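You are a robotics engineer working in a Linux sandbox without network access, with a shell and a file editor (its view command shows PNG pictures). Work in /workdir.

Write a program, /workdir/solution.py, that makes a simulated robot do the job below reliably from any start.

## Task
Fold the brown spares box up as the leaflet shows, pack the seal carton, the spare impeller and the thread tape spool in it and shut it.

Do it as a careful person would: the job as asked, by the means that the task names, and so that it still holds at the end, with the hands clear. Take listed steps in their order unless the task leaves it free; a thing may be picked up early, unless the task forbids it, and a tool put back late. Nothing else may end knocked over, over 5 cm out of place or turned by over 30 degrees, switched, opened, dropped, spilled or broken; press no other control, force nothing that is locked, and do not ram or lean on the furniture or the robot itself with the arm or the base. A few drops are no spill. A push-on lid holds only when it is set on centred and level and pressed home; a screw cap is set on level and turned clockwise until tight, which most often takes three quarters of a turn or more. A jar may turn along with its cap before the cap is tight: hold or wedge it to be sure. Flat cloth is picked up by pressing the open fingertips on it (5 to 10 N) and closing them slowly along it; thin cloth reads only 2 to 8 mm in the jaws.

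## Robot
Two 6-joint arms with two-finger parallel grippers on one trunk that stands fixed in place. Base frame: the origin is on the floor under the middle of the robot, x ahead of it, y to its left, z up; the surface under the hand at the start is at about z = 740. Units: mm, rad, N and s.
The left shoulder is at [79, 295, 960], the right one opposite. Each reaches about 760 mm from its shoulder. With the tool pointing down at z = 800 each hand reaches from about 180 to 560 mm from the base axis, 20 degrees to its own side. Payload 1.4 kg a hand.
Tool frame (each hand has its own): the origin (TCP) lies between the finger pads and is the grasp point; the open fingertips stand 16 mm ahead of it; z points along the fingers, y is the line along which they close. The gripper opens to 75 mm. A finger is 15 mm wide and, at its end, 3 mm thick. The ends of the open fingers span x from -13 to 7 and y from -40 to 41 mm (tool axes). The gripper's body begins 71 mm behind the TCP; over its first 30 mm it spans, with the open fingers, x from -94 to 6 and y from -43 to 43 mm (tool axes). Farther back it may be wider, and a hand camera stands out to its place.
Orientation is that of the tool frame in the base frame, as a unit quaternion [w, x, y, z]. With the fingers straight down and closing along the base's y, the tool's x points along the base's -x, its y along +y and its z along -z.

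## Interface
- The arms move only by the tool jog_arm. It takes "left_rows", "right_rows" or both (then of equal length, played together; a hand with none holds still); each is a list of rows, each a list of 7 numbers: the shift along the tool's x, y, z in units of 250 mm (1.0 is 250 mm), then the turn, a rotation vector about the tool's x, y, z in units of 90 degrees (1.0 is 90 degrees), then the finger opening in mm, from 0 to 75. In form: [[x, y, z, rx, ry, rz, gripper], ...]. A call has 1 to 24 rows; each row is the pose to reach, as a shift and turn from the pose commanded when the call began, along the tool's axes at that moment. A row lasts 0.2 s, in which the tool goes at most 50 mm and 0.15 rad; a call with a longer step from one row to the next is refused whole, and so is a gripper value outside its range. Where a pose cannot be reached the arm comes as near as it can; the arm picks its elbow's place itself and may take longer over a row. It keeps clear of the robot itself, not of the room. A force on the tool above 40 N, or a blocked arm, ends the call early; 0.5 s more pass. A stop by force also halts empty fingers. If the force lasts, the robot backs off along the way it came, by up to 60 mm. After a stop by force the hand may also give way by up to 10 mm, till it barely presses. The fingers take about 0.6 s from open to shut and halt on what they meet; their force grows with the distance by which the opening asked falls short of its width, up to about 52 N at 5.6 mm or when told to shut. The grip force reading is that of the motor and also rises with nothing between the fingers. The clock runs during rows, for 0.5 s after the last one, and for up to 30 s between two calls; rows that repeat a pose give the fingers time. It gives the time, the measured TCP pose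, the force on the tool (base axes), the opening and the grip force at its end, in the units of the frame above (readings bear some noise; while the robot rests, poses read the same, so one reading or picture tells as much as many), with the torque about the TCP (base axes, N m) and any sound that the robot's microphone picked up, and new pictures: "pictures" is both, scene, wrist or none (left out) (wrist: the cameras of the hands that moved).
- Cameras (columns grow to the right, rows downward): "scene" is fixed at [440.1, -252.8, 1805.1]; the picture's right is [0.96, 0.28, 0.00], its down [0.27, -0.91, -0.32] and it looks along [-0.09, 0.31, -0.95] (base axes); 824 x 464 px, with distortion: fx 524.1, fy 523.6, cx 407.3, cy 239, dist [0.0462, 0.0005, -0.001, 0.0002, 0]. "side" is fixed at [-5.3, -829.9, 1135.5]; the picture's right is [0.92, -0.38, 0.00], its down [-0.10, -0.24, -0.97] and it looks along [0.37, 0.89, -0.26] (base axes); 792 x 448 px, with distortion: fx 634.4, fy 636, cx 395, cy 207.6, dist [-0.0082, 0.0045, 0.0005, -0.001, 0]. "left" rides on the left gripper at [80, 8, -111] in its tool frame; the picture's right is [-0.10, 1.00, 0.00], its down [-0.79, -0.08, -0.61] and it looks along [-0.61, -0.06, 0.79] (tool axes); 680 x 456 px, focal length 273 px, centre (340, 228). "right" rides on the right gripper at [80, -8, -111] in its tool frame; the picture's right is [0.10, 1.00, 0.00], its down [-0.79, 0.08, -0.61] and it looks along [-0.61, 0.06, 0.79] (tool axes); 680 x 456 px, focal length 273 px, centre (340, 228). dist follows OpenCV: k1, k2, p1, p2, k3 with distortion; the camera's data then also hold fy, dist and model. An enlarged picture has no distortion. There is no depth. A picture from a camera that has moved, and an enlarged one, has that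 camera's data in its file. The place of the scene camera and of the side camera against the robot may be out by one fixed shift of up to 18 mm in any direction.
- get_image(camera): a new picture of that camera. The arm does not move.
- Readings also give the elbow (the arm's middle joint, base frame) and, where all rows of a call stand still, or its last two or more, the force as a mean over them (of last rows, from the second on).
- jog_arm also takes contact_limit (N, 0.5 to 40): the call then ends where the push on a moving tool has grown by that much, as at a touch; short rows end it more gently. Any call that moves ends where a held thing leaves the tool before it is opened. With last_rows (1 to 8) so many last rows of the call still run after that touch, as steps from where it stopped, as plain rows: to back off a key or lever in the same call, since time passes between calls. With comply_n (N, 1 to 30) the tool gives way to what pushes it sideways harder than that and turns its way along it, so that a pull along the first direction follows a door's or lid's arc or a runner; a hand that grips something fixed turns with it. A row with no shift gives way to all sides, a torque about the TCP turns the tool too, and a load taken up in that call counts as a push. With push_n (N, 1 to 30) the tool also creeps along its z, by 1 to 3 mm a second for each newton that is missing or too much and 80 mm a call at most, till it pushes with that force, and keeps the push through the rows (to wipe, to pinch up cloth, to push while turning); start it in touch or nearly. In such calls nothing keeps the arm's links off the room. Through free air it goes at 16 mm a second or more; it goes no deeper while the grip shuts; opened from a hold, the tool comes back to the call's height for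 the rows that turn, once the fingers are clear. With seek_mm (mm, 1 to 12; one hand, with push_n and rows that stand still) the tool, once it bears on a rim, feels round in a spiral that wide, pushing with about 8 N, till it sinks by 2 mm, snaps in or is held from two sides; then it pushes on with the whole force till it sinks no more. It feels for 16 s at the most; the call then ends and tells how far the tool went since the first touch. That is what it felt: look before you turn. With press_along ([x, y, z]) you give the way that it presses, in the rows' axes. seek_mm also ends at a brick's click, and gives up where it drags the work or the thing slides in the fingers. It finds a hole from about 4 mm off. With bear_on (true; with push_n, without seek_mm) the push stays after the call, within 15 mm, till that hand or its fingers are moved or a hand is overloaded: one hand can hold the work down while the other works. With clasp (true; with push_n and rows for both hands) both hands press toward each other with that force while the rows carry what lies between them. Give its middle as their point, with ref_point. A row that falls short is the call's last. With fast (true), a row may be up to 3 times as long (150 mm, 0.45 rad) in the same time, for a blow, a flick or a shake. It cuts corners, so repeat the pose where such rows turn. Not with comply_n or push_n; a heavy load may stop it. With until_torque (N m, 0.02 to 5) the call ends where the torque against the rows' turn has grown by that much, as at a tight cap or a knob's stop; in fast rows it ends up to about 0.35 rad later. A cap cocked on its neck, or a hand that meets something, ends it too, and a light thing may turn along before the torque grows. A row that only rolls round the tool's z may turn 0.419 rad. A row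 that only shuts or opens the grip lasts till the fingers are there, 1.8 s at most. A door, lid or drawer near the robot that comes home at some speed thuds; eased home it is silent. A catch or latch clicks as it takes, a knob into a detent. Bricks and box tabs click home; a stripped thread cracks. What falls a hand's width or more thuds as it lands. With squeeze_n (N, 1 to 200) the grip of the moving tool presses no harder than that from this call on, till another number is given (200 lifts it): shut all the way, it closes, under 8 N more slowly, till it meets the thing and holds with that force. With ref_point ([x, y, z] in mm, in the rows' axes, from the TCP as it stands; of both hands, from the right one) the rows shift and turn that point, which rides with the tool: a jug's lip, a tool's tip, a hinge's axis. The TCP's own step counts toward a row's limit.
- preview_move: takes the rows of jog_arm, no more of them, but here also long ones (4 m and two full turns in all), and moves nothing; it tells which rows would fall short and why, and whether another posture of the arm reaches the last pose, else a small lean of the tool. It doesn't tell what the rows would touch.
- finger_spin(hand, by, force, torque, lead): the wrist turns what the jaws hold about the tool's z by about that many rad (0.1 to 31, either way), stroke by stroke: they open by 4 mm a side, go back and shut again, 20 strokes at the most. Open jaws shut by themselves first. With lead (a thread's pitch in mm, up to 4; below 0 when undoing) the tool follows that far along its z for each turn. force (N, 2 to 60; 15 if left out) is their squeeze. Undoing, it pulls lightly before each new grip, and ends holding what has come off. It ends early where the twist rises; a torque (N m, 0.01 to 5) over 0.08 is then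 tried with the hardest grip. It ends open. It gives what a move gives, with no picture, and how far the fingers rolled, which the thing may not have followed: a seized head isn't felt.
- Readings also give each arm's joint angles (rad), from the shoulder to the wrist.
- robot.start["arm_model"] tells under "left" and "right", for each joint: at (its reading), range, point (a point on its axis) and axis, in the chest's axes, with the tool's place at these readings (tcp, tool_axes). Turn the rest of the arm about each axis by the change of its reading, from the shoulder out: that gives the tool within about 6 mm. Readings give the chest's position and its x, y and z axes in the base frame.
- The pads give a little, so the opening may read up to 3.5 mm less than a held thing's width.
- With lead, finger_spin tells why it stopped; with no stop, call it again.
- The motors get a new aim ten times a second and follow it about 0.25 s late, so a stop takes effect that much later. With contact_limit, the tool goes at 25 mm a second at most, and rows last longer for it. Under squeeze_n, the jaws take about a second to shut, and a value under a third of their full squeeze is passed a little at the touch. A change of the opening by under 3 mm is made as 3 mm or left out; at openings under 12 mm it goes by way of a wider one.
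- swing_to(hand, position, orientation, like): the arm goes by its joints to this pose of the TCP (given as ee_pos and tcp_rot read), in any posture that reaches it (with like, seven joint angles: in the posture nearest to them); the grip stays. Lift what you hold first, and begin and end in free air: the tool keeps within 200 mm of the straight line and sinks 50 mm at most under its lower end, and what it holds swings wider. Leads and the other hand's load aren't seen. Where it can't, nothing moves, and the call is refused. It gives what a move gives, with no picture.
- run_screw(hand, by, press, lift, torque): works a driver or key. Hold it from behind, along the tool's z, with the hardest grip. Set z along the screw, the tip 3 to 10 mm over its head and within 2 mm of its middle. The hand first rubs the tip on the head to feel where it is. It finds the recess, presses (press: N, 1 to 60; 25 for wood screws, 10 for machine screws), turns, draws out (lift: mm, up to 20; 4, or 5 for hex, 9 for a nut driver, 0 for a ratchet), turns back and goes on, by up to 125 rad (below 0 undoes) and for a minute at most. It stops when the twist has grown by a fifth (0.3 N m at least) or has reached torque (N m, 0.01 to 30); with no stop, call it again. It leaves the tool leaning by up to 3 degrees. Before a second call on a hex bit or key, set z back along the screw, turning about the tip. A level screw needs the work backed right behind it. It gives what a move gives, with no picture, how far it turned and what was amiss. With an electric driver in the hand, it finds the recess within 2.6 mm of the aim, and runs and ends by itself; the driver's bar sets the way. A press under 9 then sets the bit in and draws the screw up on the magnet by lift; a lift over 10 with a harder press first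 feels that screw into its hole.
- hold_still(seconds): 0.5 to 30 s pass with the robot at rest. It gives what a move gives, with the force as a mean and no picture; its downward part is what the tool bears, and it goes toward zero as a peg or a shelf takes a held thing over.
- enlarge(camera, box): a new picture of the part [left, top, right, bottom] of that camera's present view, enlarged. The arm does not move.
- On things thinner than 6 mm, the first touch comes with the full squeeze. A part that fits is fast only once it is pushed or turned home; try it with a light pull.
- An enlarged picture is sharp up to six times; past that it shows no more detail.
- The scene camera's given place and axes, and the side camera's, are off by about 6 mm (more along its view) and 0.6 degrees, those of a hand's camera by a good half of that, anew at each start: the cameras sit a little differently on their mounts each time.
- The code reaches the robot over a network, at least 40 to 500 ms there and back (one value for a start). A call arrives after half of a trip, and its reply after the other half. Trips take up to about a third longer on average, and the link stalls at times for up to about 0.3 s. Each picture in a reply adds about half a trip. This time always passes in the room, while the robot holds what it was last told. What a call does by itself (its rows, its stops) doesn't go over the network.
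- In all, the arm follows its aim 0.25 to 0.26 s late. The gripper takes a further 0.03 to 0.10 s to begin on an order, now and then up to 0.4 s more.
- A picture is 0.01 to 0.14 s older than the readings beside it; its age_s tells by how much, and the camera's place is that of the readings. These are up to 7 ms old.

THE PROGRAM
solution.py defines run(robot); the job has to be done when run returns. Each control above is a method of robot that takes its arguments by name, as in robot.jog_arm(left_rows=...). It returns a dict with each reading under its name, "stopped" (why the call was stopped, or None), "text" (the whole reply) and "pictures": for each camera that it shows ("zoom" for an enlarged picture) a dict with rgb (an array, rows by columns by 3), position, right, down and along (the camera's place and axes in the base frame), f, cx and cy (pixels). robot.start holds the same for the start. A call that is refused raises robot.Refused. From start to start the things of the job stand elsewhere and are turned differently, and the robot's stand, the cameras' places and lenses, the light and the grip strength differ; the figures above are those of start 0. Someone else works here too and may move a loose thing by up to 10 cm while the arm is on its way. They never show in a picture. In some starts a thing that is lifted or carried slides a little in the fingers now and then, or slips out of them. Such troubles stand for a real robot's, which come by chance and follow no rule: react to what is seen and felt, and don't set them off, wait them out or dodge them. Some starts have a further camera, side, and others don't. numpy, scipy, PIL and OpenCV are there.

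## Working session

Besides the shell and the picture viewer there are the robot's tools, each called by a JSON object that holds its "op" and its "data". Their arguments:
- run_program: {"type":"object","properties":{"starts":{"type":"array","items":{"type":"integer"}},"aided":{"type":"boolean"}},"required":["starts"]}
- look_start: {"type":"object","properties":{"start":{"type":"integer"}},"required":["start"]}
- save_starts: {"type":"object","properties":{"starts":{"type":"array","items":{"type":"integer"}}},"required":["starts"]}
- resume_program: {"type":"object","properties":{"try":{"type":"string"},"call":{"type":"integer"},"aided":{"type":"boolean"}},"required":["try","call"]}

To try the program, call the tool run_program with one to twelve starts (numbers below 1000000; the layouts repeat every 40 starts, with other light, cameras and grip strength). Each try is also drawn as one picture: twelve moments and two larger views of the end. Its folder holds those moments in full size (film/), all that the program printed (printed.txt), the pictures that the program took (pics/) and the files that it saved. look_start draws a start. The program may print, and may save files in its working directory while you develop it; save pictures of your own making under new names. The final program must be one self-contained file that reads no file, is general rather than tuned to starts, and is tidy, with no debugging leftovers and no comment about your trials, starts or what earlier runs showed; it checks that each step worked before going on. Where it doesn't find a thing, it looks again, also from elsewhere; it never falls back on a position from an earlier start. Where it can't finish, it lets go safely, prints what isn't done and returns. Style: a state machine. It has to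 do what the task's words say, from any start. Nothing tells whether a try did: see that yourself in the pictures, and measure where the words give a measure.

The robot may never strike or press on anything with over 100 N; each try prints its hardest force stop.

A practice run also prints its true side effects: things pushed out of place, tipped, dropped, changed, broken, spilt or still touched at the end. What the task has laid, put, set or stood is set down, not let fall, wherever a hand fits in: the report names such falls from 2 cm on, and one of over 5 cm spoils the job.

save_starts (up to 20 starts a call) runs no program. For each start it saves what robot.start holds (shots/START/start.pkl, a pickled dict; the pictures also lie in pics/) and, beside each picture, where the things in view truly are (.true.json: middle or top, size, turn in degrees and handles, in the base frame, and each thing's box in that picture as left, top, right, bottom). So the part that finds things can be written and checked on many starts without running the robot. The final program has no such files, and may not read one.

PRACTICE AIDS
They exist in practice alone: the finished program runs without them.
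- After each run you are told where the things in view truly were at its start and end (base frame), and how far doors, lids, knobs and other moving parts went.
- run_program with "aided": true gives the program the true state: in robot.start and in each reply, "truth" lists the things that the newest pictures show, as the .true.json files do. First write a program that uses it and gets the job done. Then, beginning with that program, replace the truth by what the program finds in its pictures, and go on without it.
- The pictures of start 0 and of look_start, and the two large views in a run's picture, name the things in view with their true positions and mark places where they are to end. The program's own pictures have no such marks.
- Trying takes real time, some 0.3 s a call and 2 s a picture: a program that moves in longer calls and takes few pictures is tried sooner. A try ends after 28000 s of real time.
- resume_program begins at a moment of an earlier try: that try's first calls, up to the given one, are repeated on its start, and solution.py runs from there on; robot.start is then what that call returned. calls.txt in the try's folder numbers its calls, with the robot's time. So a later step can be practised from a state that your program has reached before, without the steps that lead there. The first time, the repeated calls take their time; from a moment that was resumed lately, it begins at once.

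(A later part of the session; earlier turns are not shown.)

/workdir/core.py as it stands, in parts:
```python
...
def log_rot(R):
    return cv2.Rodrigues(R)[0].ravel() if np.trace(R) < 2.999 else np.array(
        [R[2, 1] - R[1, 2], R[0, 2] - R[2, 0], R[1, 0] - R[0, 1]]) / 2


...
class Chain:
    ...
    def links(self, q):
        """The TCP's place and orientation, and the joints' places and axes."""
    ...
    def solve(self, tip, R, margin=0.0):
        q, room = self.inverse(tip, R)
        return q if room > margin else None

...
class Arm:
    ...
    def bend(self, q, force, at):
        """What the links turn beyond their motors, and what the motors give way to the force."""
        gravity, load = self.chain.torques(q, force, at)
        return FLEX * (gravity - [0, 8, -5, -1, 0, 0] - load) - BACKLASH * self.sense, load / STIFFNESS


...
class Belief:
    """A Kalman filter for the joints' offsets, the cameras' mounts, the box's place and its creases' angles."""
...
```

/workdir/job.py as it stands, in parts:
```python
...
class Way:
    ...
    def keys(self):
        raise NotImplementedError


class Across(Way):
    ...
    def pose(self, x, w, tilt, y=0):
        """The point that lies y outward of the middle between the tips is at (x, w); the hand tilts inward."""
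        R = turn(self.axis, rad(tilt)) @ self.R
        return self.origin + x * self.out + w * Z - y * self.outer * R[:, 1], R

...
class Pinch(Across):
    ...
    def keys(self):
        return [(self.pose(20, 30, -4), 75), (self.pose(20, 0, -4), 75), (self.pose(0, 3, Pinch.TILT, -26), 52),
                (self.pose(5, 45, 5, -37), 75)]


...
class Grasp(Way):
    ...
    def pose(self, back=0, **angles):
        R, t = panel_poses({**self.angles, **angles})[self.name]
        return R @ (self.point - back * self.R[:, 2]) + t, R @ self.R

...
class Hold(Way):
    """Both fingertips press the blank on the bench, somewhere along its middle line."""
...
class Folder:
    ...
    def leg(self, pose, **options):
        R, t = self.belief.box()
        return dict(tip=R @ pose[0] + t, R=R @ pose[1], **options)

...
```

View /workdir/runs/087_start3/film.png

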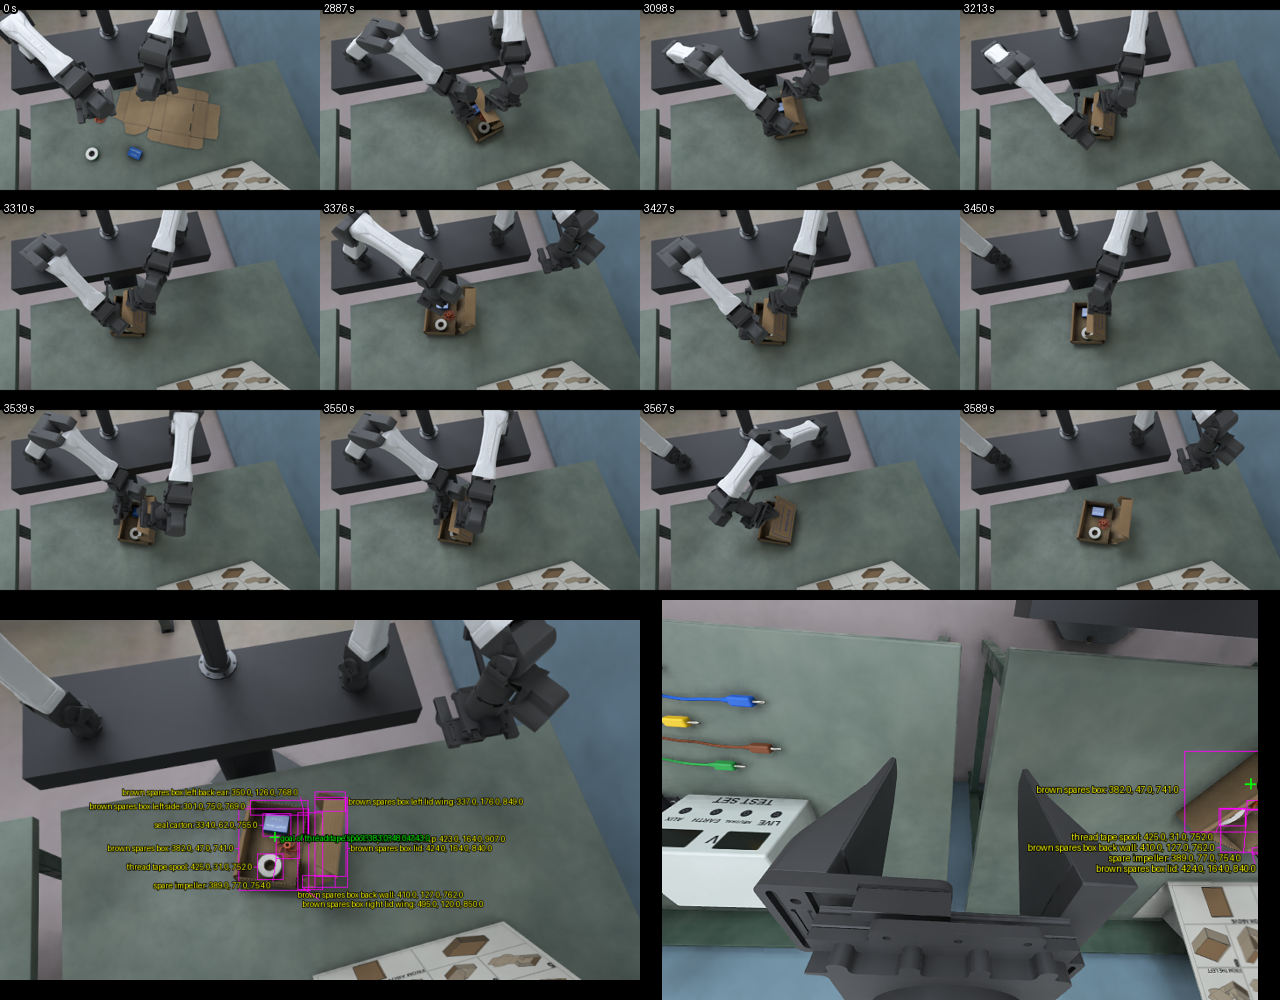

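```bash
cd /workdir && cat dev.py | head -90; ls runs/087_start3/pics | grep png | awk -F_ '$1>1195 && $1<1240' | tr '\n' ' '
```

```text
from core import *
import pickle,glob
np.set_printoptions(precision=1,suppress=True,linewidth=200)
SH={'left side':'L','right side':'R','front wall':'F','wall top':'T','inner wall':'I','back wall':'B','lid':'lid','lid flap':'flap','left front ear':'LF','right front ear':'RF','left back ear':'LB','right back ear':'RB','left lid wing':'LW','right lid wing':'RW'}
def things(r):
    t=r['truth']; t=t['things'] if isinstance(t,dict) else t
    return {x['name']:x for x in t}
class Dev:
    """truth helpers"""
    def __init__(s,rig,aided=True): s.rig=rig; s.ang={}; s.said={}; s.n=0; s.th={}; s.cams={}; s.aided=aided
    def upd(s):
        for cam in('scene','side'):
            try: r=s.rig.robot.get_image(camera=cam)
            except Exception: continue
            s.cams[cam]=r['pictures'][cam]; d=things(r); s.th.update(d)
            for n,x in d.items():
                if 'now' in x and n[17:] in SH: s.ang[SH[n[17:]]]=round(x['now'],1)
    def loc(s,p): Rb,tb=s.rig.belief.box(); return Rb.T@(p-tb)
    def say(s,t,h=None,pic=None):
        s.upd(); Rb,tb=s.rig.belief.box()
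        for n in('seal carton','spare impeller','thread tape spool'):
            if n in s.th and n in t: x=s.th[n]; t+=f" true {x['centre']} yaw {x['yaw']} tilt {x['tilt']} inbox {s.loc(np.array(x['centre']))}"
        ch={k:v for k,v in s.ang.items() if abs(v-s.said.get(k,0))>.9}; s.said.update(ch); b=s.th['brown spares box']; Rb=s.rig.belief.box()[0]
        a=s.rig.arms.get(h); snd=[l for l in s.rig.reply['text'].split('\n') if 'sound' in l or 'heard' in l]
        print(t,ch,[int(x) for x in b['centre'][:2]],b['yaw'],*(['tilt',b['tilt'],b['centre'][2]] if b['tilt'] else []),*([f"{s.loc(s.rig.tip(h)[0])} F{Rb.T@a.felt} g{a.gap}/{a.squeeze}"] if h else []),*([f'hold {s.rig.arms[other(h)].felt[2]}'] if h and s.rig.arms[other(h)].force.any() else []))
        if pic: s.pic(*pic)
    def pic(s,at=(0,0,30),half=130,cam='side'):
        Rb,tb=s.rig.belief.box(); P=s.cams[cam]; d=Rb@np.array(at,float)+tb-P['position']; z=d@P['along']; u=P['cx']+P['f']*(d@P['right'])/z; v=P['cy']+P['f']*(d@P['down'])/z
        w=half*P['f']/z; H,W=P['rgb'].shape[:2]; hh=w*H/W; u=np.clip(u,w,W-w); v=np.clip(v,hh,H-hh)
        r=s.rig.robot.enlarge(camera=cam,box=[int(u-w),int(v-hh),int(u+w),int(v+hh)]); cv2.imwrite(f'e{s.n:02d}_{cam}.png',r['pictures']['zoom']['rgb'][...,::-1]); s.n+=1
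    def fit(s,v=None):
        v=v or s.rig.last_view; im=np.clip(v.rgb[...,::-1]*(110/v.rgb.mean())**.7,0,255).astype('u1'); im[v.hidden>0]//=2
        if hasattr(v,'fit'):
            for u,g in zip(*v.fit[1:]): cv2.circle(im,tuple(u.round().astype(int).tolist()),1,(0,255,255) if g else (0,0,255),-1)
        cv2.imwrite(f'e{s.n:02d}_fit.png',im); s.n+=1
    def seed(s):
        b=s.th['brown spares box']; B=s.rig.belief; B.renew(B.BOX,[*b['centre'][:2],rad(b['yaw'])],[2,2,.01]); B.expect(.5,**s.ang)
        for n in('seal carton','spare impeller','thread tape spool'):
            if n in s.th: s.rig.obstacles[n]=shell([-28,-28,-12],[28,28,12])+s.th[n]['centre']
    def leaflet(s,c,yaw): P=shell([-210,-96,-133],[210,96,133],8); P=np.array([(x,-96+192*t,-133+266*t) for x in range(-210,211,14) for t in np.linspace(0,1,24)]); s.rig.obstacles['leaflet']=P@turn(Z,rad(yaw)).T+c
    def save(s,name):
        r=s.rig; print('SAVE',name,'call',r.robot.n); rob=r.robot; r.robot=None; lv=r.__dict__.pop('last_view',None); rp=r.reply; r.reply={k:v for k,v in rp.items() if k!='pictures'}
        pickle.dump((r,rob.n,s.ang,s.th,s.said),open(f'/workdir/state/{name}.pkl','wb')); r.robot=rob; r.last_view=lv
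class Count:
    def __init__(s,robot,n=0): s.robot=robot; s.n=n; s.start=robot.start; s.Refused=robot.Refused
    def __getattr__(s,k):
        f=getattr(s.robot,k)
        def g(**kw):
            s.n+=1; r=f(**kw)
            odd=[l for l in r.get('text','').split('\n') if l and not l.startswith(('left_','right_','chest','time','left joints','right joints','stops so far'))] if k not in('get_image','enlarge') and type(s.robot).__name__!='Fake' else []
            if odd: print('  #',s.n,' | '.join(odd)[:260])
            return r
        return g
_see=Belief.see_box; _n=[0]
def see_box(self,view,*a,**k):
    before=pickle.dumps(self); f=_see(self,view,*a,**k)
    if DUMP[0] and getattr(view,'dumped',0)==0:
        view.dumped=1; v=object.__new__(View); v.__dict__={k:x for k,x in view.__dict__.items() if k not in('brown','red','light','blue','card','fit')}
        if f<.9: pickle.dump((before,v,f),open(f'look{_n[0]:03d}{"" if f else "X"}.pkl','wb')); print(f'  (look{_n[0]:03d} {view.camera} {f:.2f})')
        _n[0]+=1
    return f
DUMP=[False]; Belief.see_box=see_box
def load_look(fn):
    b,v,f=pickle.load(open(fn,'rb')); w=View(dict(rgb=v.rgb,right=v.axes[0],down=v.axes[1],along=v.axes[2],position=v.place,f=1,cx=0,cy=0),v.camera); w.__dict__.update(v.__dict__); remask(w); return pickle.loads(b),w,f
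def draw(v):
    im=np.clip(v.rgb[...,::-1]*(110/v.rgb.mean())**.7,0,255).astype('u1'); im[v.hidden>0]//=2
    if hasattr(v,'fit'):
        for u,g in zip(*v.fit[1:]): cv2.circle(im,tuple(u.round().astype(int).tolist()),1,(0,255,255) if g else (0,0,255),-1)
    return im

def remask(v,gap=None):
    pass

_settle=Rig.settle
def settle(self,hand,*a,**k):
    arm=self.arms[hand]; n=self.robot.n; e=lambda: self.tip(hand)[0]-arm.chain.tip(self.aim(hand))[0]
    e0=e(); _settle(self,hand,*a,**k)
    if DUMP[0] and np.linalg.norm(e())>1.6: print('  settle',e0,'->',e(),self.robot.n-n,'calls; trim',arm.trim*1e3)
Rig.settle=settle
1196_side.png 1200_right.png 1201_scene.png 1202_side.png 1203_scene.png 1208_left.png 1212_left.png 1213_scene.png 1214_side.png 1215_scene.png 1220_right.png 1224_scene.png 1225_side.png 1229_right.png 
```

```bash
cd /workdir && ls runs/087_start3/pics | grep png | sed 's/_.*//' | sort -n | tr '\n' ' ' | tail -c 900; echo; ls runs/087_start3/pics | wc -l; python - <<'E'
import json
j=json.load(open('runs/087_start3/pics/1229_right.json')); print(j.keys())
E
```

```text
1288 1289 1291 1292 1297 1298 1300 1301 1303 1304 1307 1308 1314 1318 1323 1324 1329 1333 1336 1337 1339 1340 1343 1344 1346 1347 1349 1350 1352 1353 1358 1359 1361 1362 1365 1366 1368 1369 1375 1377 1382 1383 1385 1389 1390 1391 1392 1397 1401 1404 1405 1407 1408 1411 1412 1414 1415 1417 1418 1420 1421 1426 1427 1429 1430 1432 1433 1435 1436 1441 1443 1447 1448 1450 1454 1455 1456 1457 1462 1466 1469 1470 1472 1473 1476 1477 1479 1480 1482 1483 1485 1486 1491 1492 1494 1495 1503 1506 1512 1513 1518 1522 1525 1526 1528 1529 1532 1533 1535 1536 1538 1539 1541 1542 1547 1548 1550 1551 1559 1562 1568 1569 1571 1575 1576 1577 1578 1583 1587 1590 1591 1593 1594 1597 1598 1600 1601 1603 1604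 1606 1607 1612 1613 1615 1616 1618 1619 1622 1623 1629 1632 1638 1639 1641 1645 1646 1647 1648 1653 1657 1660 1661 1663 1664 1667 1668 1670 1671 1673 1674 1676 1677 1682 1683 1685 1686 1689 1690 1692 1693 
1220
dict_keys(['position', 'right', 'down', 'along', 'f', 'cx', 'cy', 'age_s'])
```

```bash
cd /workdir && cat > crop.py <<'E'
"""crop.py run x y z half cols pics..."""
import sys,glob,cv2,json,numpy as np
d=glob.glob('runs/'+sys.argv[1]+'*')[0]; P=np.array([*map(float,sys.argv[2:5])]); half=float(sys.argv[5]); cols=int(sys.argv[6]); W=1500//cols; ims=[]
for pat in sys.argv[7:]:
    for f in sorted(glob.glob(d+'/pics/'+pat+'.png')):
        i=cv2.imread(f)
        try: j=json.load(open(f[:-3]+'json'))
        except Exception: continue
        v=P-j['position']; z=v@j['along']; u=j['cx']+j['f']*(v@j['right'])/z; w=j['cy']+j['f']*(v@j['down'])/z; r=half*j['f']/z; s=W/2/r
        i=cv2.warpAffine(i,np.array([[s,0,W/2-s*u],[0,s,W/2-s*w]]),(W,W),flags=cv2.INTER_CUBIC)
        i=np.clip(i*(120/max(40,i.mean()))**.8,0,255).astype('u1'); cv2.putText(i,f.split('/')[-1][:-4],(3,14),0,.5,(0,255,255)); ims.append(i)
while len(ims)%cols: ims.append(0*ims[0])
cv2.imwrite('m.png',np.vstack([np.hstack(ims[i:i+cols]) for i in range(0,len(ims),cols)]))
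E
ls runs/087_start3/pics | grep png | awk -F_ '$1>1268 && $1<1290' | tr '\n' ' '; python crop.py 087_start3 384 155 800 140 4 '127[2-9]_s*' '128[0-5]_s*'
```

```text
1272_left.png 1275_scene.png 1276_side.png 1278_scene.png 1279_side.png 1282_scene.png 1283_side.png 1285_scene.png 1286_side.png 1288_scene.png 1289_side.png 
```

View /workdir/m.png

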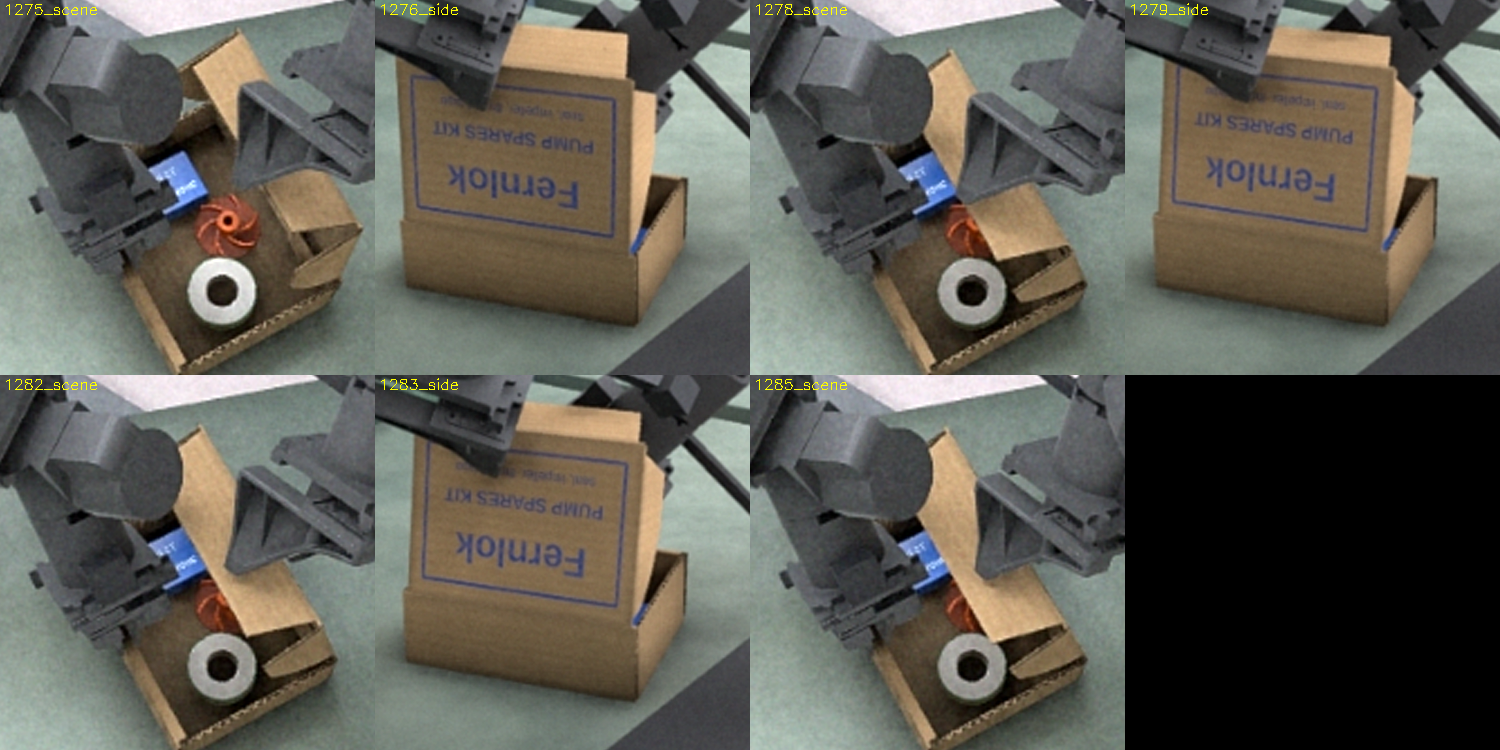

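```bash
cd /workdir && python crop.py 087_start3 384 155 800 120 3 '1288_s*' '1289_s*' '129[1278]_s*'
```

```text
(no output)
```

View /workdir/m.png

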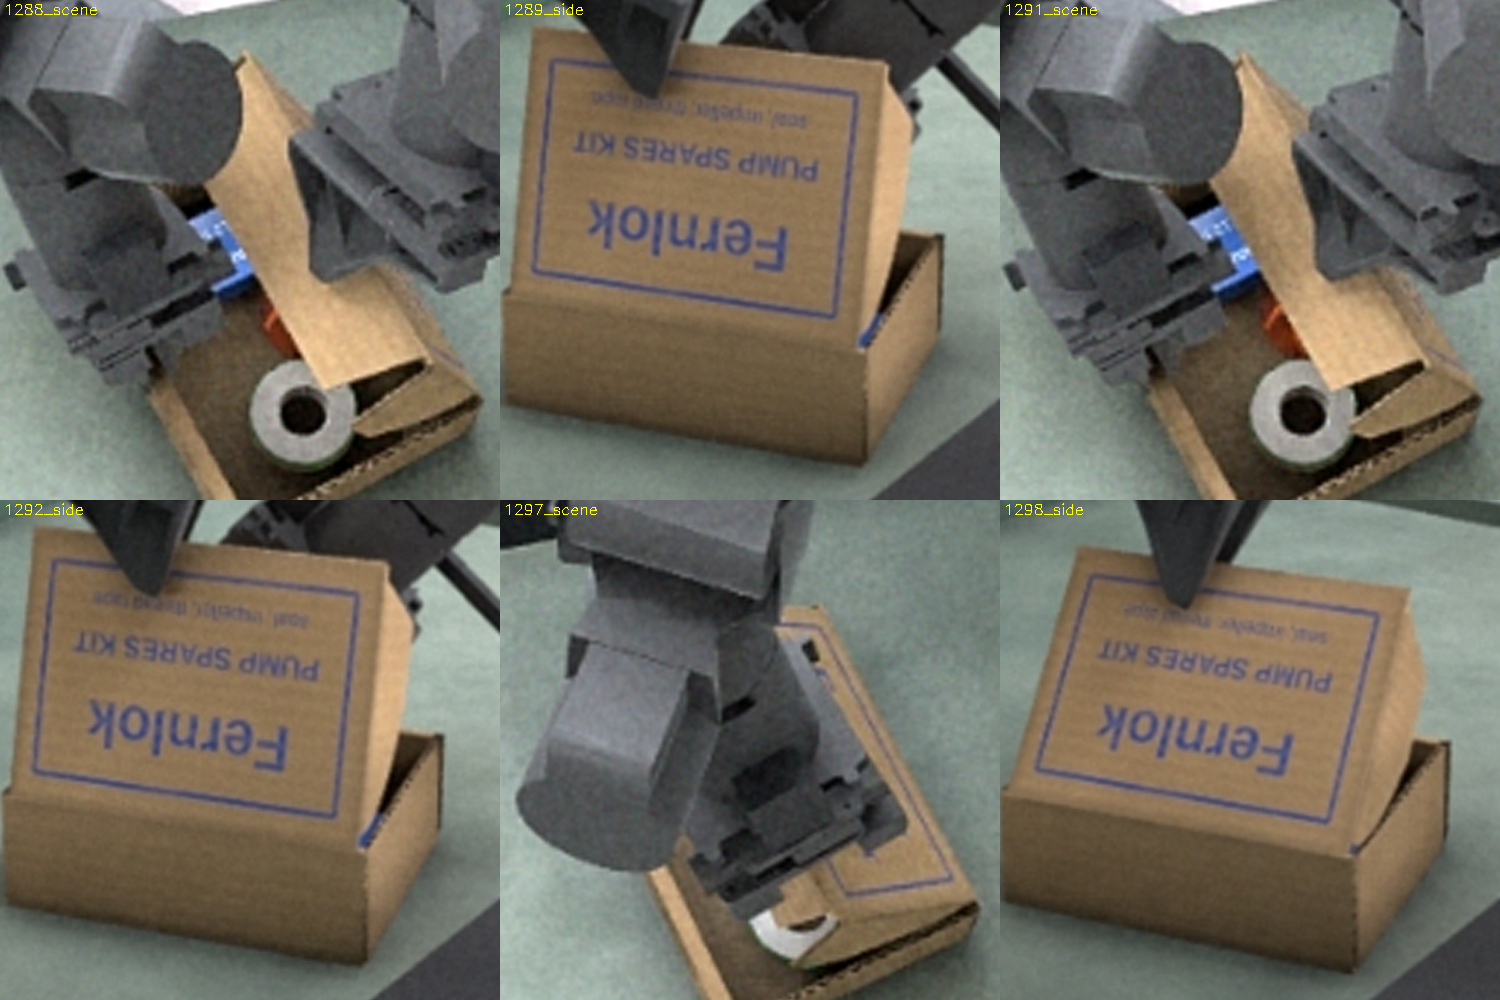

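```bash
cd /workdir
cat > t_hold.py <<'E'
from jd import *
J,n,_=pickle.load(open('runs/087_start3/s283.pkl','rb')); rig=J.rig
for box,h,res in (((385,241,47),(-150,210,36),'B'),((386,240,47),(-150,150,36),'B'),((401,259,37),(-150,210,36),'ok'),((341,220,7),(-150,150,-15),'ok'),((362,339,-162),(150,30,36),'B'),((362,338,-162),(150,60,36),'B'),((378,341,-162),(150,30,36),'ok/B')):
    rig.belief.x[Belief.BOX]=[*box[:2],rad(box[2])]; arm=rig.arms['right']; l=J.folder.leg(Hold(*h).pose()); q=arm.chain.solve(l['tip'],l['R'])
    g=arm.bend(q,-12*Z,l['tip'])[1]; e=min(1,.13/abs(g).max()); g=g*e
    a,b=arm.chain.links(q)[:2],arm.chain.links(q+g)[:2]
    print(res,h,round(e,2),(g*1000).round(),'tcp',(b[0]-a[0]).round(),round(np.linalg.norm(b[0]-a[0])),'rot',round(np.linalg.norm(log_rot(b[1]@a[1].T)),3))
E
python t_hold.py; grep -h -B3 "was blocked" runs/087_start[24567]/log.txt | grep -v "^While" | cut -c1-150; grep -h -B2 "out of reach" runs/087_start[24567]/log.txt | grep -v "^While" | cut -c1-220
```

```text
B (-150, 210, 36) 1 [  0.  89.  51. 115.  43.  -0.] tcp [-43. -47. -73.] 97 rot 0.259
B (-150, 150, 36) 1 [  0.  89.  52. 120. -38.   0.] tcp [-48. -44. -74.] 99 rot 0.264
ok (-150, 210, 36) 1 [  0.  89.  52. 127.  29.   0.] tcp [-46. -49. -74.] 100 rot 0.27
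ok (-150, 150, -15) 1 [  0.  67.  30. -57.  96.  -0.] tcp [  1. -19. -45.] 49 rot 0.105
B (150, 30, 36) 0.95 [  0.  84.  50. 130.  -9.   0.] tcp [-39. -54. -70.] 97 rot 0.263
B (150, 60, 36) 1 [  0.  88.  51. 126.  32.   0.] tcp [-37. -56. -72.] 98 rot 0.267
ok/B (150, 30, 36) 0.95 [  0.  85.  50. 130.  -8.   0.] tcp [-40. -54. -72.] 98 rot 0.265
  (look010 left 0.84)
 seen {} fit 0.84 {} [407, 209] 140.0
plan right ('L', 1, 35, 0, 149) None
  # 88 stopped in row 4 (right hand): the arm was blocked (hand on something outside); the commanded pose is now the measured one
== RECOVER call 88 t=227 box (407,204,139)
== SIDES call 101 t=258 box (407,207,140)
plan right ('L', 1, 35, 0, 149) None
  # 107 stopped in row 2 (right hand): the arm was blocked (hand on something outside); the commanded pose is now the measured one
--
slide left ('L', 1, 0) [380. 200.] 415.38
 seen {} fit 0.99 {} [385, 199] 56.0
plan left ('RB', 1, 0) ('hold', -150, 150, 36)
  # 386 stopped in row 3 (right hand): the arm was blocked (hand on something outside); the commanded pose is now the measured one
--
  (look053 right 0.79)
== BACK_EARS call 399 t=1014 box (384,201,56)
plan left ('RB', 1, 0) ('hold', -150, 150, 36)
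  # 407 stopped in row 3 (right hand): the arm was blocked (hand on something outside); the commanded pose is now the measured one
== RECOVER call 655 t=1648 box (421,256,16)
  # 657 left hand out of reach, approached as far as the arm can: row 8 (row 8: joint 4 at its end (1 is at the shoulder); short by 6.0 mm and 0.017 rad)
--
== RECOVER call 684 t=1722 box (405,243,14)
  # 686 left hand out of reach, approached as far as the arm can: row 8 (row 8: joint 4, 6 at its end (1 is at the shoulder); short by 6.0 mm and 0.0 rad)
--
== PACK call 755 t=1886 box (396,239,13)
slide left ('L', 1, 0) [400. 140.] 13.46
  # 759 left hand out of reach, approached as far as the arm can: row 7 (row 7: joint 4 at its end (1 is at the shoulder); short by 8.0 mm and 0.0 rad)
--
  (look036 right 0.78)
 turned {'LB': 147.5} [399, 203] 91.0 [-67.   29.5  35.6] F[ 1.9 -1.3 -0.8] g2.1/56.1 hold 12.1
  # 283 right hand out of reach, approached as far as the arm can: row 6 (row 6: the arm would meet the other arm; short by 8.0 mm and 0.0 rad)
== RECOVER call 283 t=714 box (399,202,91)
  # 284 right hand out of reach, approached as far as the arm can: row 1 (row 1: the arm would meet the other arm; short by 4.0 mm and 0.0 rad)
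  # 285 right hand out of reach, approached as far as the arm can: row 1 (row 1: the arm would meet the other arm; short by 11.0 mm and 0.0 rad)
  # 286 right hand out of reach, approached as far as the arm can: row 1 (row 1: the arm would meet the other arm; short by 15.0 mm and 0.017 rad)
  # 287 right hand out of reach, approached as far as the arm can: row 1 (row 1: the arm would meet the other arm; short by 13.0 mm and 0.017 rad)
  # 288 right hand out of reach, approached as far as the arm can: row 2 (row 2: the arm would meet the other arm; short by 15.0 mm and 0.0 rad)
  # 289 right hand out of reach, approached as far as the arm can: row 1 (row 1: the arm would meet the other arm; short by 11.0 mm and 0.0 rad)
  # 290 right hand out of reach, approached as far as the arm can: row 1 (row 1: the arm would meet the other arm; short by 12.0 mm and 0.017 rad)
  # 291 right hand out of reach, approached as far as the arm can: row 1 (row 1: the arm would meet the other arm; short by 12.0 mm and 0.017 rad)
  # 292 right hand out of reach, approached as far as the arm can: row 1 (row 1: the arm would meet the other arm; short by 9.0 mm and 0.017 rad)
  # 293 right hand out of reach, approached as far as the arm can: row 1 (row 1: the arm would meet the other arm; short by 10.0 mm and 0.017 rad)
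--
  (look041 right 0.87)
 turned {'F': -2.6, 'T': 1.8} [377, 215] 95.0 tilt 1 742.0 [-67.6  30.7  34.9] F[ 1.1  0.  -1.4] g2.1/56.1 hold 11.7
  # 324 right hand out of reach, approached as far as the arm can: row 7 (row 7: the arm would meet the other arm; short by 7.0 mm and 0.122 rad)
== RECOVER call 324 t=822 box (377,216,95)
  # 325 right hand out of reach, approached as far as the arm can: row 1 (row 1: the arm would meet the other arm; short by 4.0 mm and 0.017 rad)
  # 326 right hand out of reach, approached as far as the arm can: row 1 (row 1: the arm would meet the other arm; short by 11.0 mm and 0.017 rad)
  # 327 right hand out of reach, approached as far as the arm can: row 1 (row 1: the arm would meet the other arm; short by 12.0 mm and 0.0 rad)
  # 328 right hand out of reach, approached as far as the arm can: row 1 (row 1: the arm would meet the other arm; short by 15.0 mm and 0.017 rad)
  # 329 right hand out of reach, approached as far as the arm can: row 2 (row 2: the arm would meet the other arm; short by 8.0 mm and 0.017 rad)
--
  # 849 stopped in row 4 (right hand): the held thing left the tool; the commanded pose is now the measured one
  # 850 stopped in row 1 (right hand): the held thing left the tool; the commanded pose is now the measured one
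  # 852 right hand out of reach, approached as far as the arm can: row 22 (row 22: the arm would meet the robot's body; short by 3.0 mm and 0.052 rad)
== RECOVER call 852 t=2177 box (374,261,152)
  # 853 right hand out of reach, approached as far as the arm can: row 1 (row 1: the arm would meet the robot's body; short by 3.0 mm and 0.017 rad)
  # 854 right hand out of reach, approached as far as the arm can: row 1 (row 1: the arm would meet the robot's body; short by 11.0 mm and 0.017 rad)
  # 855 right hand out of reach, approached as far as the arm can: row 1 (row 1: the arm would meet the robot's body; short by 19.0 mm and 0.035 rad)
  # 856 right hand out of reach, approached as far as the arm can: row 1 (row 1: the arm would meet the robot's body; short by 20.0 mm and 0.035 rad)
  # 857 right hand out of reach, approached as far as the arm can: row 1 (row 1: the arm would meet the robot's body; short by 18.0 mm and 0.017 rad)
  # 858 right hand out of reach, approached as far as the arm can: row 1 (row 1: the arm would meet the robot's body; short by 17.0 mm and 0.017 rad)
  # 859 right hand out of reach, approached as far as the arm can: row 1 (row 1: the arm would meet the robot's body; short by 15.0 mm and 0.017 rad)
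  # 860 right hand out of reach, approached as far as the arm can: row 1 (row 1: the arm would meet the robot's body; short by 15.0 mm and 0.0 rad)
  # 861 right hand out of reach, approached as far as the arm can: row 1 (row 1: the arm would meet the robot's body; short by 14.0 mm and 0.017 rad)
```

```bash
cd /workdir && awk '/== BACK_WALL/{f=1} f' runs/087_start4/log.txt | cut -c1-250 | grep -v "^ lid"
```

```text
== BACK_WALL call 634 t=1601 box (553,231,86)
slide left ('L', 1, -15) [420. 260.] 376.03
 seen {} fit 0.97 {'L': 90.2} [408, 271] 18.0
plan left ('RW', 1, 35) ('wall', -45, -1, 33)
  (look079 left 0.00)
While raising the back wall: the box does not look as expected.
== RECOVER call 655 t=1648 box (421,256,16)
  # 657 left hand out of reach, approached as far as the arm can: row 8 (row 8: joint 4 at its end (1 is at the shoulder); short by 6.0 mm and 0.017 rad)
== BACK_WALL call 673 t=1691 box (406,245,14)
plan left ('RW', 1, 35) ('wall', 0, -1, 44)
  (look084 left 0.00)
While raising the back wall: the box does not look as expected.
== RECOVER call 684 t=1722 box (405,243,14)
  # 686 left hand out of reach, approached as far as the arm can: row 8 (row 8: joint 4, 6 at its end (1 is at the shoulder); short by 6.0 mm and 0.0 rad)
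== BACK_WALL call 702 t=1765 box (400,237,13)
plan left ('RW', -1, 20) ('wall', 0, -1, 33)
  (look089 left 0.89)
 lifted {'LF': 90.0, 'T': 85.0, 'I': 95.5, 'lid': 7.6, 'RW': 87.2} [388, 249] 15.0 tilt 2 743.0 [ 83.7 114.8 125.4] F[-1.3  1.6 -1.4] g2.2/50.1 hold 7.3
 seen {'B': '22+-1.6', 'lid': '-0+-2.0'} fit 0.96 {'lid': -0.6} [388, 249] 15.0
== BACK_WALL call 724 t=1824 box (399,237,13)
plan left ('shut', -1, 12, 0) ('wall', -45, -1, 33)
 seen {'B': '44+-1.4', 'lid': '-1+-1.9'} fit 0.99 {'B': 43.0, 'I': 94.5} [387, 251] 16.0
== BACK_WALL call 755 t=1886 box (396,239,13)
== PACK call 755 t=1886 box (396,239,13)
slide left ('L', 1, 0) [400. 140.] 13.46
  # 759 left hand out of reach, approached as far as the arm can: row 7 (row 7: joint 4 at its end (1 is at the shoulder); short by 8.0 mm and 0.0 rad)
While packing the parts: a move was stopped: out of reach.
== RECOVER call 759 t=1899 box (396,239,13)
== PACK call 769 t=1922 box (398,241,14)
slide left ('R', 1, 0) [400. 140.] 13.88
 seen {} fit 0.98 {'RB': 88.0} [390, 152] 16.0
plan right ('spare impeller', 225, 24, array([-3. , 14.1]), np.float64(8.0)) None
 picked spare impeller [ 487.2 -169.9] 105 24 true [501.0, -160.0, 751.0] yaw -76.0 tilt 0 inbox [  28.1 -316.4   11. ] {} [390, 152] 16.0 [  15.4 -323.5   10.3] F[-0.4  0.2  0.4] g14.6/18.4
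While packing the parts: the spare impeller is not between the fingers.
== RECOVER call 796 t=1977 box (399,141,14)
== PACK call 809 t=2014 box (397,143,14)
plan right ('spare impeller', 240, 24, array([-3., 19.]), np.float64(8.0)) None
  settle [0.1 2.  1.6] -> [-0.5 -1.  -1.4] 6 calls; trim [ -4.8 -14.    5.3   0.8   0.    0. ]
 picked spare impeller [ 496.  -174.6] 105 24 true [517.0, -169.0, 751.0] yaw -73.0 tilt 0 inbox [  42.2 -331.3   11. ] {} [390, 152] 16.0 [  21.2 -332.8    9.7] F[-0.1  0.2 -0.4] g0.0/38.8
While packing the parts: the spare impeller is not between the fingers.
== RECOVER call 826 t=2046 box (397,143,14)
== PACK call 839 t=2083 box (397,143,14)
plan right ('spare impeller', 210, 24, array([-3. , 12.2]), np.float64(8.0)) None
 picked spare impeller [ 509.6 -186.2] 90 24 true [518.0, -193.0, 751.0] yaw -75.0 tilt 0 inbox [  36.3 -355.2   11. ] {} [390, 152] 16.0 [  30.4 -347.2    5.8] F[-1.8  0.5 -0.2] g0.0/12.8
While packing the parts: the spare impeller is not between the fingers.
== RECOVER call 850 t=2110 box (397,143,14)
== PACK call 864 t=2148 box (397,143,14)
plan right ('spare impeller', 195, 24, array([-3. , 13.2]), np.float64(8.0)) None
 picked spare impeller [ 502.6 -210.1] 90 24 true [512.0, -196.0, 751.0] yaw -79.0 tilt 0 inbox [  30.  -356.9   11. ] {} [390, 152] 16.0 [  16.7 -368.8    4.7] F[-1.8  0.1  1.1] g50.4/17.8
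  settle [-1.2  0.8  1.4] -> [ 0.4 -0.5 -1.7] 6 calls; trim [ 2.5 -7.3 -3.8 -5.8  1.7  0. ]
 put spare impeller [-3.  13.2  0. ] true [388.0, 170.0, 754.0] yaw 41.0 tilt 0 inbox [-2.8 27.5 14. ] {} [390, 152] 16.0 [-3.  14.  12.2] F[-1.8 -2.   2.9] g50.4/18.1
 packed spare impeller [ 0.9 16.6  0. ] true [388.0, 170.0, 754.0] yaw 41.0 tilt 0 inbox [-2.8 27.5 14. ] {} [391, 152] 16.0
== PACK call 897 t=2203 box (397,144,14)
plan left ('seal carton', 180, 15, array([-53.,  -4.]), np.float64(8.0)) None
  settle [ 0.5 -2.3  2.6] -> [-0.4  1.3 -2.1] 6 calls; trim [-1.   2.6 -0.7  8.4 -1.1  0. ]
 picked seal carton [ 351.2 -116. ] 180 15 true [352.0, -104.0, 752.0] yaw 78.0 tilt 0 inbox [-103.6 -229.8   12. ] {} [391, 152] 16.0 [-107.5 -238.8    4.3] F[ 0.7 -0.6  0.5] g54.6/18.1
  # 915 stopped in row 9 (left hand): the held thing left the tool; the commanded pose is now the measured one
While packing the parts: the seal carton has slipped out of the fingers.
== RECOVER call 917 t=2242 box (397,144,14)
== PACK call 932 t=2279 box (398,144,14)
plan right ('seal carton', 180, 15, array([-53.,  -4.]), np.float64(8.0)) None
While packing the parts: the seal carton has been moved.
== RECOVER call 939 t=2294 box (398,144,14)
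Not done: packing the parts; shutting the lid
```

```bash
cd /workdir && sed -n '/^class Part/,$p' sv.py
```

```text
class Part:
    """A thing to be packed. The jaws close along its y; its place is its x, y and yaw."""

    name, corners, slot, is_round = '', None, None, True

    def __init__(self):
        self.place, self.moved_aside = None, False
        self.spot = None        # its place in the box frame, once it is packed
        self.corners = np.array(self.corners, float)
        self.width, self.height = np.ptp(self.corners[:, 1:], axis=0)
        footprint = fill(outline_of(self.corners)[:, :2], 6)
        self.body = np.vstack([np.insert(footprint, 2, z, axis=1) for z in np.linspace(0, self.height, 4)])

    def coloured(self, view):
        """Where a picture has this part's colours."""
        raise NotImplementedError

    def points(self, place, shape=None):
        return (self.body if shape is None else shape) @ turn(Z, place[2]).T + [*place[:2], BENCH + CARD * (self.spot is not None)]

    def outline(self, view, camera, place):
        return cv2.convexHull(view.pixels(self.points(place, self.corners), *camera).clip(-3e3, 3e3).astype('f4'))[:, 0]

    def share_shown(self, view, camera, mask):
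        """How much of the part shows in its colours where it is expected."""
        inside = cv2.fillConvexPoly(np.zeros_like(view.hidden), self.outline(view, camera, self.place).round().astype('i4'), 1) > 0
        return (mask & inside).sum() / (inside.sum() + 50)

    def find(self, view, camera, bounds, mask, screened):
        """The part's place in a picture, or None."""
        against = np.where(screened, 0, np.where(view.card > 0, .3, 1)).astype('f4')
        _, labels, stats, middles = cv2.connectedComponentsWithStats(cv2.morphologyEx(mask.astype('u1'), cv2.MORPH_CLOSE, np.ones((3, 3))))
        best = .55, None
        for label in 1 + np.flatnonzero(stats[1:, 4] > 40):
            place = np.array([*view.on_plane(middles[label], BENCH + self.height / 2, *camera)[:2], 0])
            if (place[:2] > bounds[0] - 20).all() and (place[:2] < bounds[1] + 20).all():
                score, place = self.fit(view, camera, (mask & (labels == label)) - against, place)
                expected = self.place is not None and np.linalg.norm(place[:2] - self.place[:2]) < 25
                best = max(best, (score + .3 * (expected and score > .55), place), key=lambda entry: entry[0])
        return best[1]

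    def fit(self, view, camera, evidence, place):
        """Lays the part's outline over a patch of its colour; gives how well they agree, and the place."""
        hull = self.outline(view, camera, place)
        size = np.ptp(hull, axis=0).max()
        if not (.25 < (evidence > 0).sum() / (cv2.contourArea(hull) + 1) < 1.6 and size < 300):
            return 0, place
        scale, corner = 60 / size, hull.mean(0) - size
        patch = cv2.warpAffine(evidence, np.c_[scale * np.eye(2), -scale * corner], (120, 120))

        def inside(place):
            corners = np.round((self.outline(view, camera, place) - corner) * scale * 16).astype('i4')
            return cv2.fillConvexPoly(np.zeros((120, 120), 'u1'), corners, 1, shift=4) > 0

        def best_of(places):
            return max(places, key=lambda place: patch[inside(place)].sum())

        moves = np.eye(3)[:2] if self.is_round else np.diag([1, 1, .04])
        for step in (6, 4, 3, 2, 2, 1, 1, .5, .5):
            if step > 2 and not self.is_round:
                place = best_of([place + yaw * Z for yaw in rad(np.arange(-90, 90, 10))])
            for move in moves:
                place = best_of([place + k * step * move for k in (0, -1, 1, -2, 2)])
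        covered = inside(place)
        hits, misses, spilt = patch[covered].clip(0).sum(), -patch[covered].clip(None, 0).sum(), patch[~covered].clip(0).sum()
        return hits / (hits + misses + spilt + 1) * (hits > .4 * covered.sum()), place


class Carton(Part):
    name, slot, is_round = 'seal carton', (-53, -4), False
    corners = list(product((-20, 20), (-27.5, 27.5), (0, 24)))

    def coloured(self, view):
        return (view.blue > .12) & (view.blue - view.red > .24)


class Impeller(Part):
    name, slot = 'spare impeller', (-3, 28)
    corners = circle(26, 0) + circle(25, 11) + circle(7, 22)

    def coloured(self, view):
        return view.red > .42


class Spool(Part):
    name, slot = 'thread tape spool', (46, -14)
    corners = circle(27, 0) + circle(27, 18)

    def coloured(self, view):
        around = cv2.morphologyEx(view.light, cv2.MORPH_OPEN, np.ones((21, 21) if view.camera == 'scene' else (71, 71)))
        white = (view.light > np.maximum(around + .33, np.median(view.light[view.hidden == 0]) + .27)) & (abs(view.red - view.blue) < .27)
        return white | (view.red < -.33) & (view.blue < -.17)


class Scout:
    """Finds the bench and what is on it."""

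    def __init__(self, rig):
        self.rig, self.belief = rig, rig.belief
        self.bench, self.parts = None, [Impeller(), Carton(), Spool()]

    def survey(self):
        for hand in HANDS:
            self.rig.park(hand)
        view = self.rig.overview()
        self.belief.x[Belief.BOX] = 440, 100, 0
        if not self.belief.find_box(view, (220, 360, np.pi), (20, 8, 3)):
            raise Trouble('the blank is not to be seen')
        self.map_bench(view)
        for hand in HANDS:      # the hands' cameras also tell how the scene camera is off
            any(self.belief.explain([glance]) > .8 for glance in self.box_views(hand))
            self.rig.park(hand)
        self.belief.see_box(view)
        self.map_bench(view)
        for part in self.parts:
            self.locate(part)

    def map_bench(self, view):
        colour = bench_colour(view, self.belief)
        leaflet = self.rig.obstacles['leaflet'] = find_leaflet(view, self.belief, colour)
        view.hide(leaflet[::3], *self.belief.camera(view), 20)
        self.bench = find_bench(view, self.belief, colour)
        self.bench[1, 1] = max(self.bench[1, 1], self.rig.REST['left'][0][1] + 85)
        walls = shell([*self.bench[0] - 20, BENCH], [*self.bench[1] + 10, BENCH + 360], 14)
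        self.rig.obstacles['walls'] = walls[(walls[:, :2] > self.bench[1] + 9).any(1)]
        self.spot_parts(view)

    def walls_in_front(self, view, camera):
        """Where a picture shows the outsides of the box's panels."""
        (R, t), walls = self.belief.box(), np.zeros_like(view.hidden)
        for name, (Rp, tp) in panel_poses(self.belief.angles()).items():
            if (camera[0] - t - R @ tp) @ R @ Rp[:, 2] < 0:
                corners = (np.insert(PANELS[name][3], 2, 0, axis=1) @ Rp.T + tp) @ R.T + t
                cv2.fillPoly(walls, [view.pixels(corners, *camera).clip(-3e3, 3e3).astype('i4')], 1)
        return walls > 0

    def spot_parts(self, view):
        """Notes the places of those parts that a picture shows, and gives these parts."""
        camera, (R, t), yaw, seen = self.belief.camera(view), self.belief.box(), self.belief.x[Belief.BOX][2], []
        view.hide(self.rig.obstacles['leaflet'], *camera, 20)
        masks = [part.coloured(view) & (view.hidden == 0) for part in self.parts]
        screened = np.any([*masks, view.hidden > 0, self.walls_in_front(view, camera)], 0)
        for part, mask in zip(self.parts, masks):
            if part.spot is not None:
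                part.place = np.array([*(R[:2, :2] @ part.spot[:2] + t[:2]), part.spot[2] + yaw])
                share = part.share_shown(view, camera, mask)
                if share > .12 and (share < .6 or view.camera not in HANDS):     # it is there, but does not show its exact place
                    seen.append(part)
                    continue
            place = part.find(view, camera, self.bench, mask, screened)
            if place is None:
                continue
            if part.place is not None:      # of the yaws that look alike, the nearest
                place[2] = part.place[2] + (not part.is_round) * ((place[2] - part.place[2] + np.pi / 2) % np.pi - np.pi / 2)
            spot = np.array([*(place[:2] - t[:2]) @ R[:2, :2], place[2] - yaw])
            self.put_down(part, place, spot if self.belief.angles()['F'] > 80 and (abs(spot[:2]) < (80, 60)).all() else None)
            seen.append(part)
        return seen

    def put_down(self, part, place, spot=None):
        """Notes where a part lies: on the bench, in the box, or, with no place, nowhere that is known."""
        part.place, part.spot = place, spot
        self.rig.obstacles.pop(part.name, None)
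        if place is not None and spot is None:
            self.rig.obstacles[part.name] = part.points(place)

    def viewpoints(self, hand, target):
        """Takes a hand to one pose after the other from which its camera sees a point of the bench."""
        chain = self.rig.arms[hand].chain
        self.rig.park(other(hand))
        for swerve, back, up in ((0, 60, 160), (40, 110, 150), (-40, 110, 150), (0, 220, 200), (0, 60, 230)):
            away = (chain.foot - target) * [1, 1, 0]
            back, away = max(back, np.linalg.norm(away) - 430), turn(Z, rad(swerve)) @ unit(away)
            tip, R = (target + back * away) * [1, 1, 0] + (BENCH + up) * Z, upright(away, np.clip((back - 130) / 8, 0, 20))
            q = chain.solve(tip, R, .05)
            if q is not None and self.rig.clearance(hand, q, 75, self.rig.surroundings(hand)) > 30:
                with suppress(Trouble):
                    self.rig.travel(hand, tip, R, 75)
                    yield self.rig.glance(hand)

    def nearer_hand(self, point):
        return min(HANDS, key=lambda hand: np.linalg.norm(self.rig.arms[hand].chain.foot - point))

    def box_views(self, hand):
        R, t = self.belief.box()
        return self.viewpoints(hand, t + 30 * R[:, 1])

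    def look_round(self, outcomes):
        """Finds the box and the angles of its creases anew, from above and from both sides."""
        bent = {name: angle for name, angle in self.belief.angles().items() if abs(angle) > 8 or any(name in known for known in outcomes)}
        guesses, views = [{**bent, **outcome} for outcome in ({}, *outcomes)], [self.rig.overview()]
        self.belief.box_nudged()
        self.belief.explain(views, guesses)
        for hand in HANDS:
            views += islice(self.box_views(hand), 1)
        self.belief.box_nudged(2, 1)
        if self.belief.explain(views, guesses, 1) < .5:
            raise Trouble('the box is not to be made out')

    def count_packed(self):
        """Looks into the open box; a part that is not to be seen there has to be searched for."""
        missing = set(self.parts) - set(self.spot_parts(self.rig.overview()))
        for hand in HANDS:
            views = self.viewpoints(hand, self.belief.box()[1])
            while missing and (view := next(views, None)):
                missing -= set(self.spot_parts(view))
        for part in missing:
            self.put_down(part, None)

    def locate(self, part):
        """Searches the bench and the box for a part whose place is not known."""
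        if part.place is not None:
            return
        for hand in HANDS:
            self.rig.park(hand)
        if part in self.spot_parts(self.rig.overview()):
            return
        targets = [self.belief.box()[1]] + [np.array([*self.bench[0] + (x, y), BENCH]) for y in (160, 420, 700, 980) for x in (130, 380)]
        for count, target in product((1, 3), targets):
            if any(part in self.spot_parts(view) for view in islice(self.viewpoints(self.nearer_hand(target), target), count)):
                return
        raise Trouble(f'the {part.name} is not to be seen')
```

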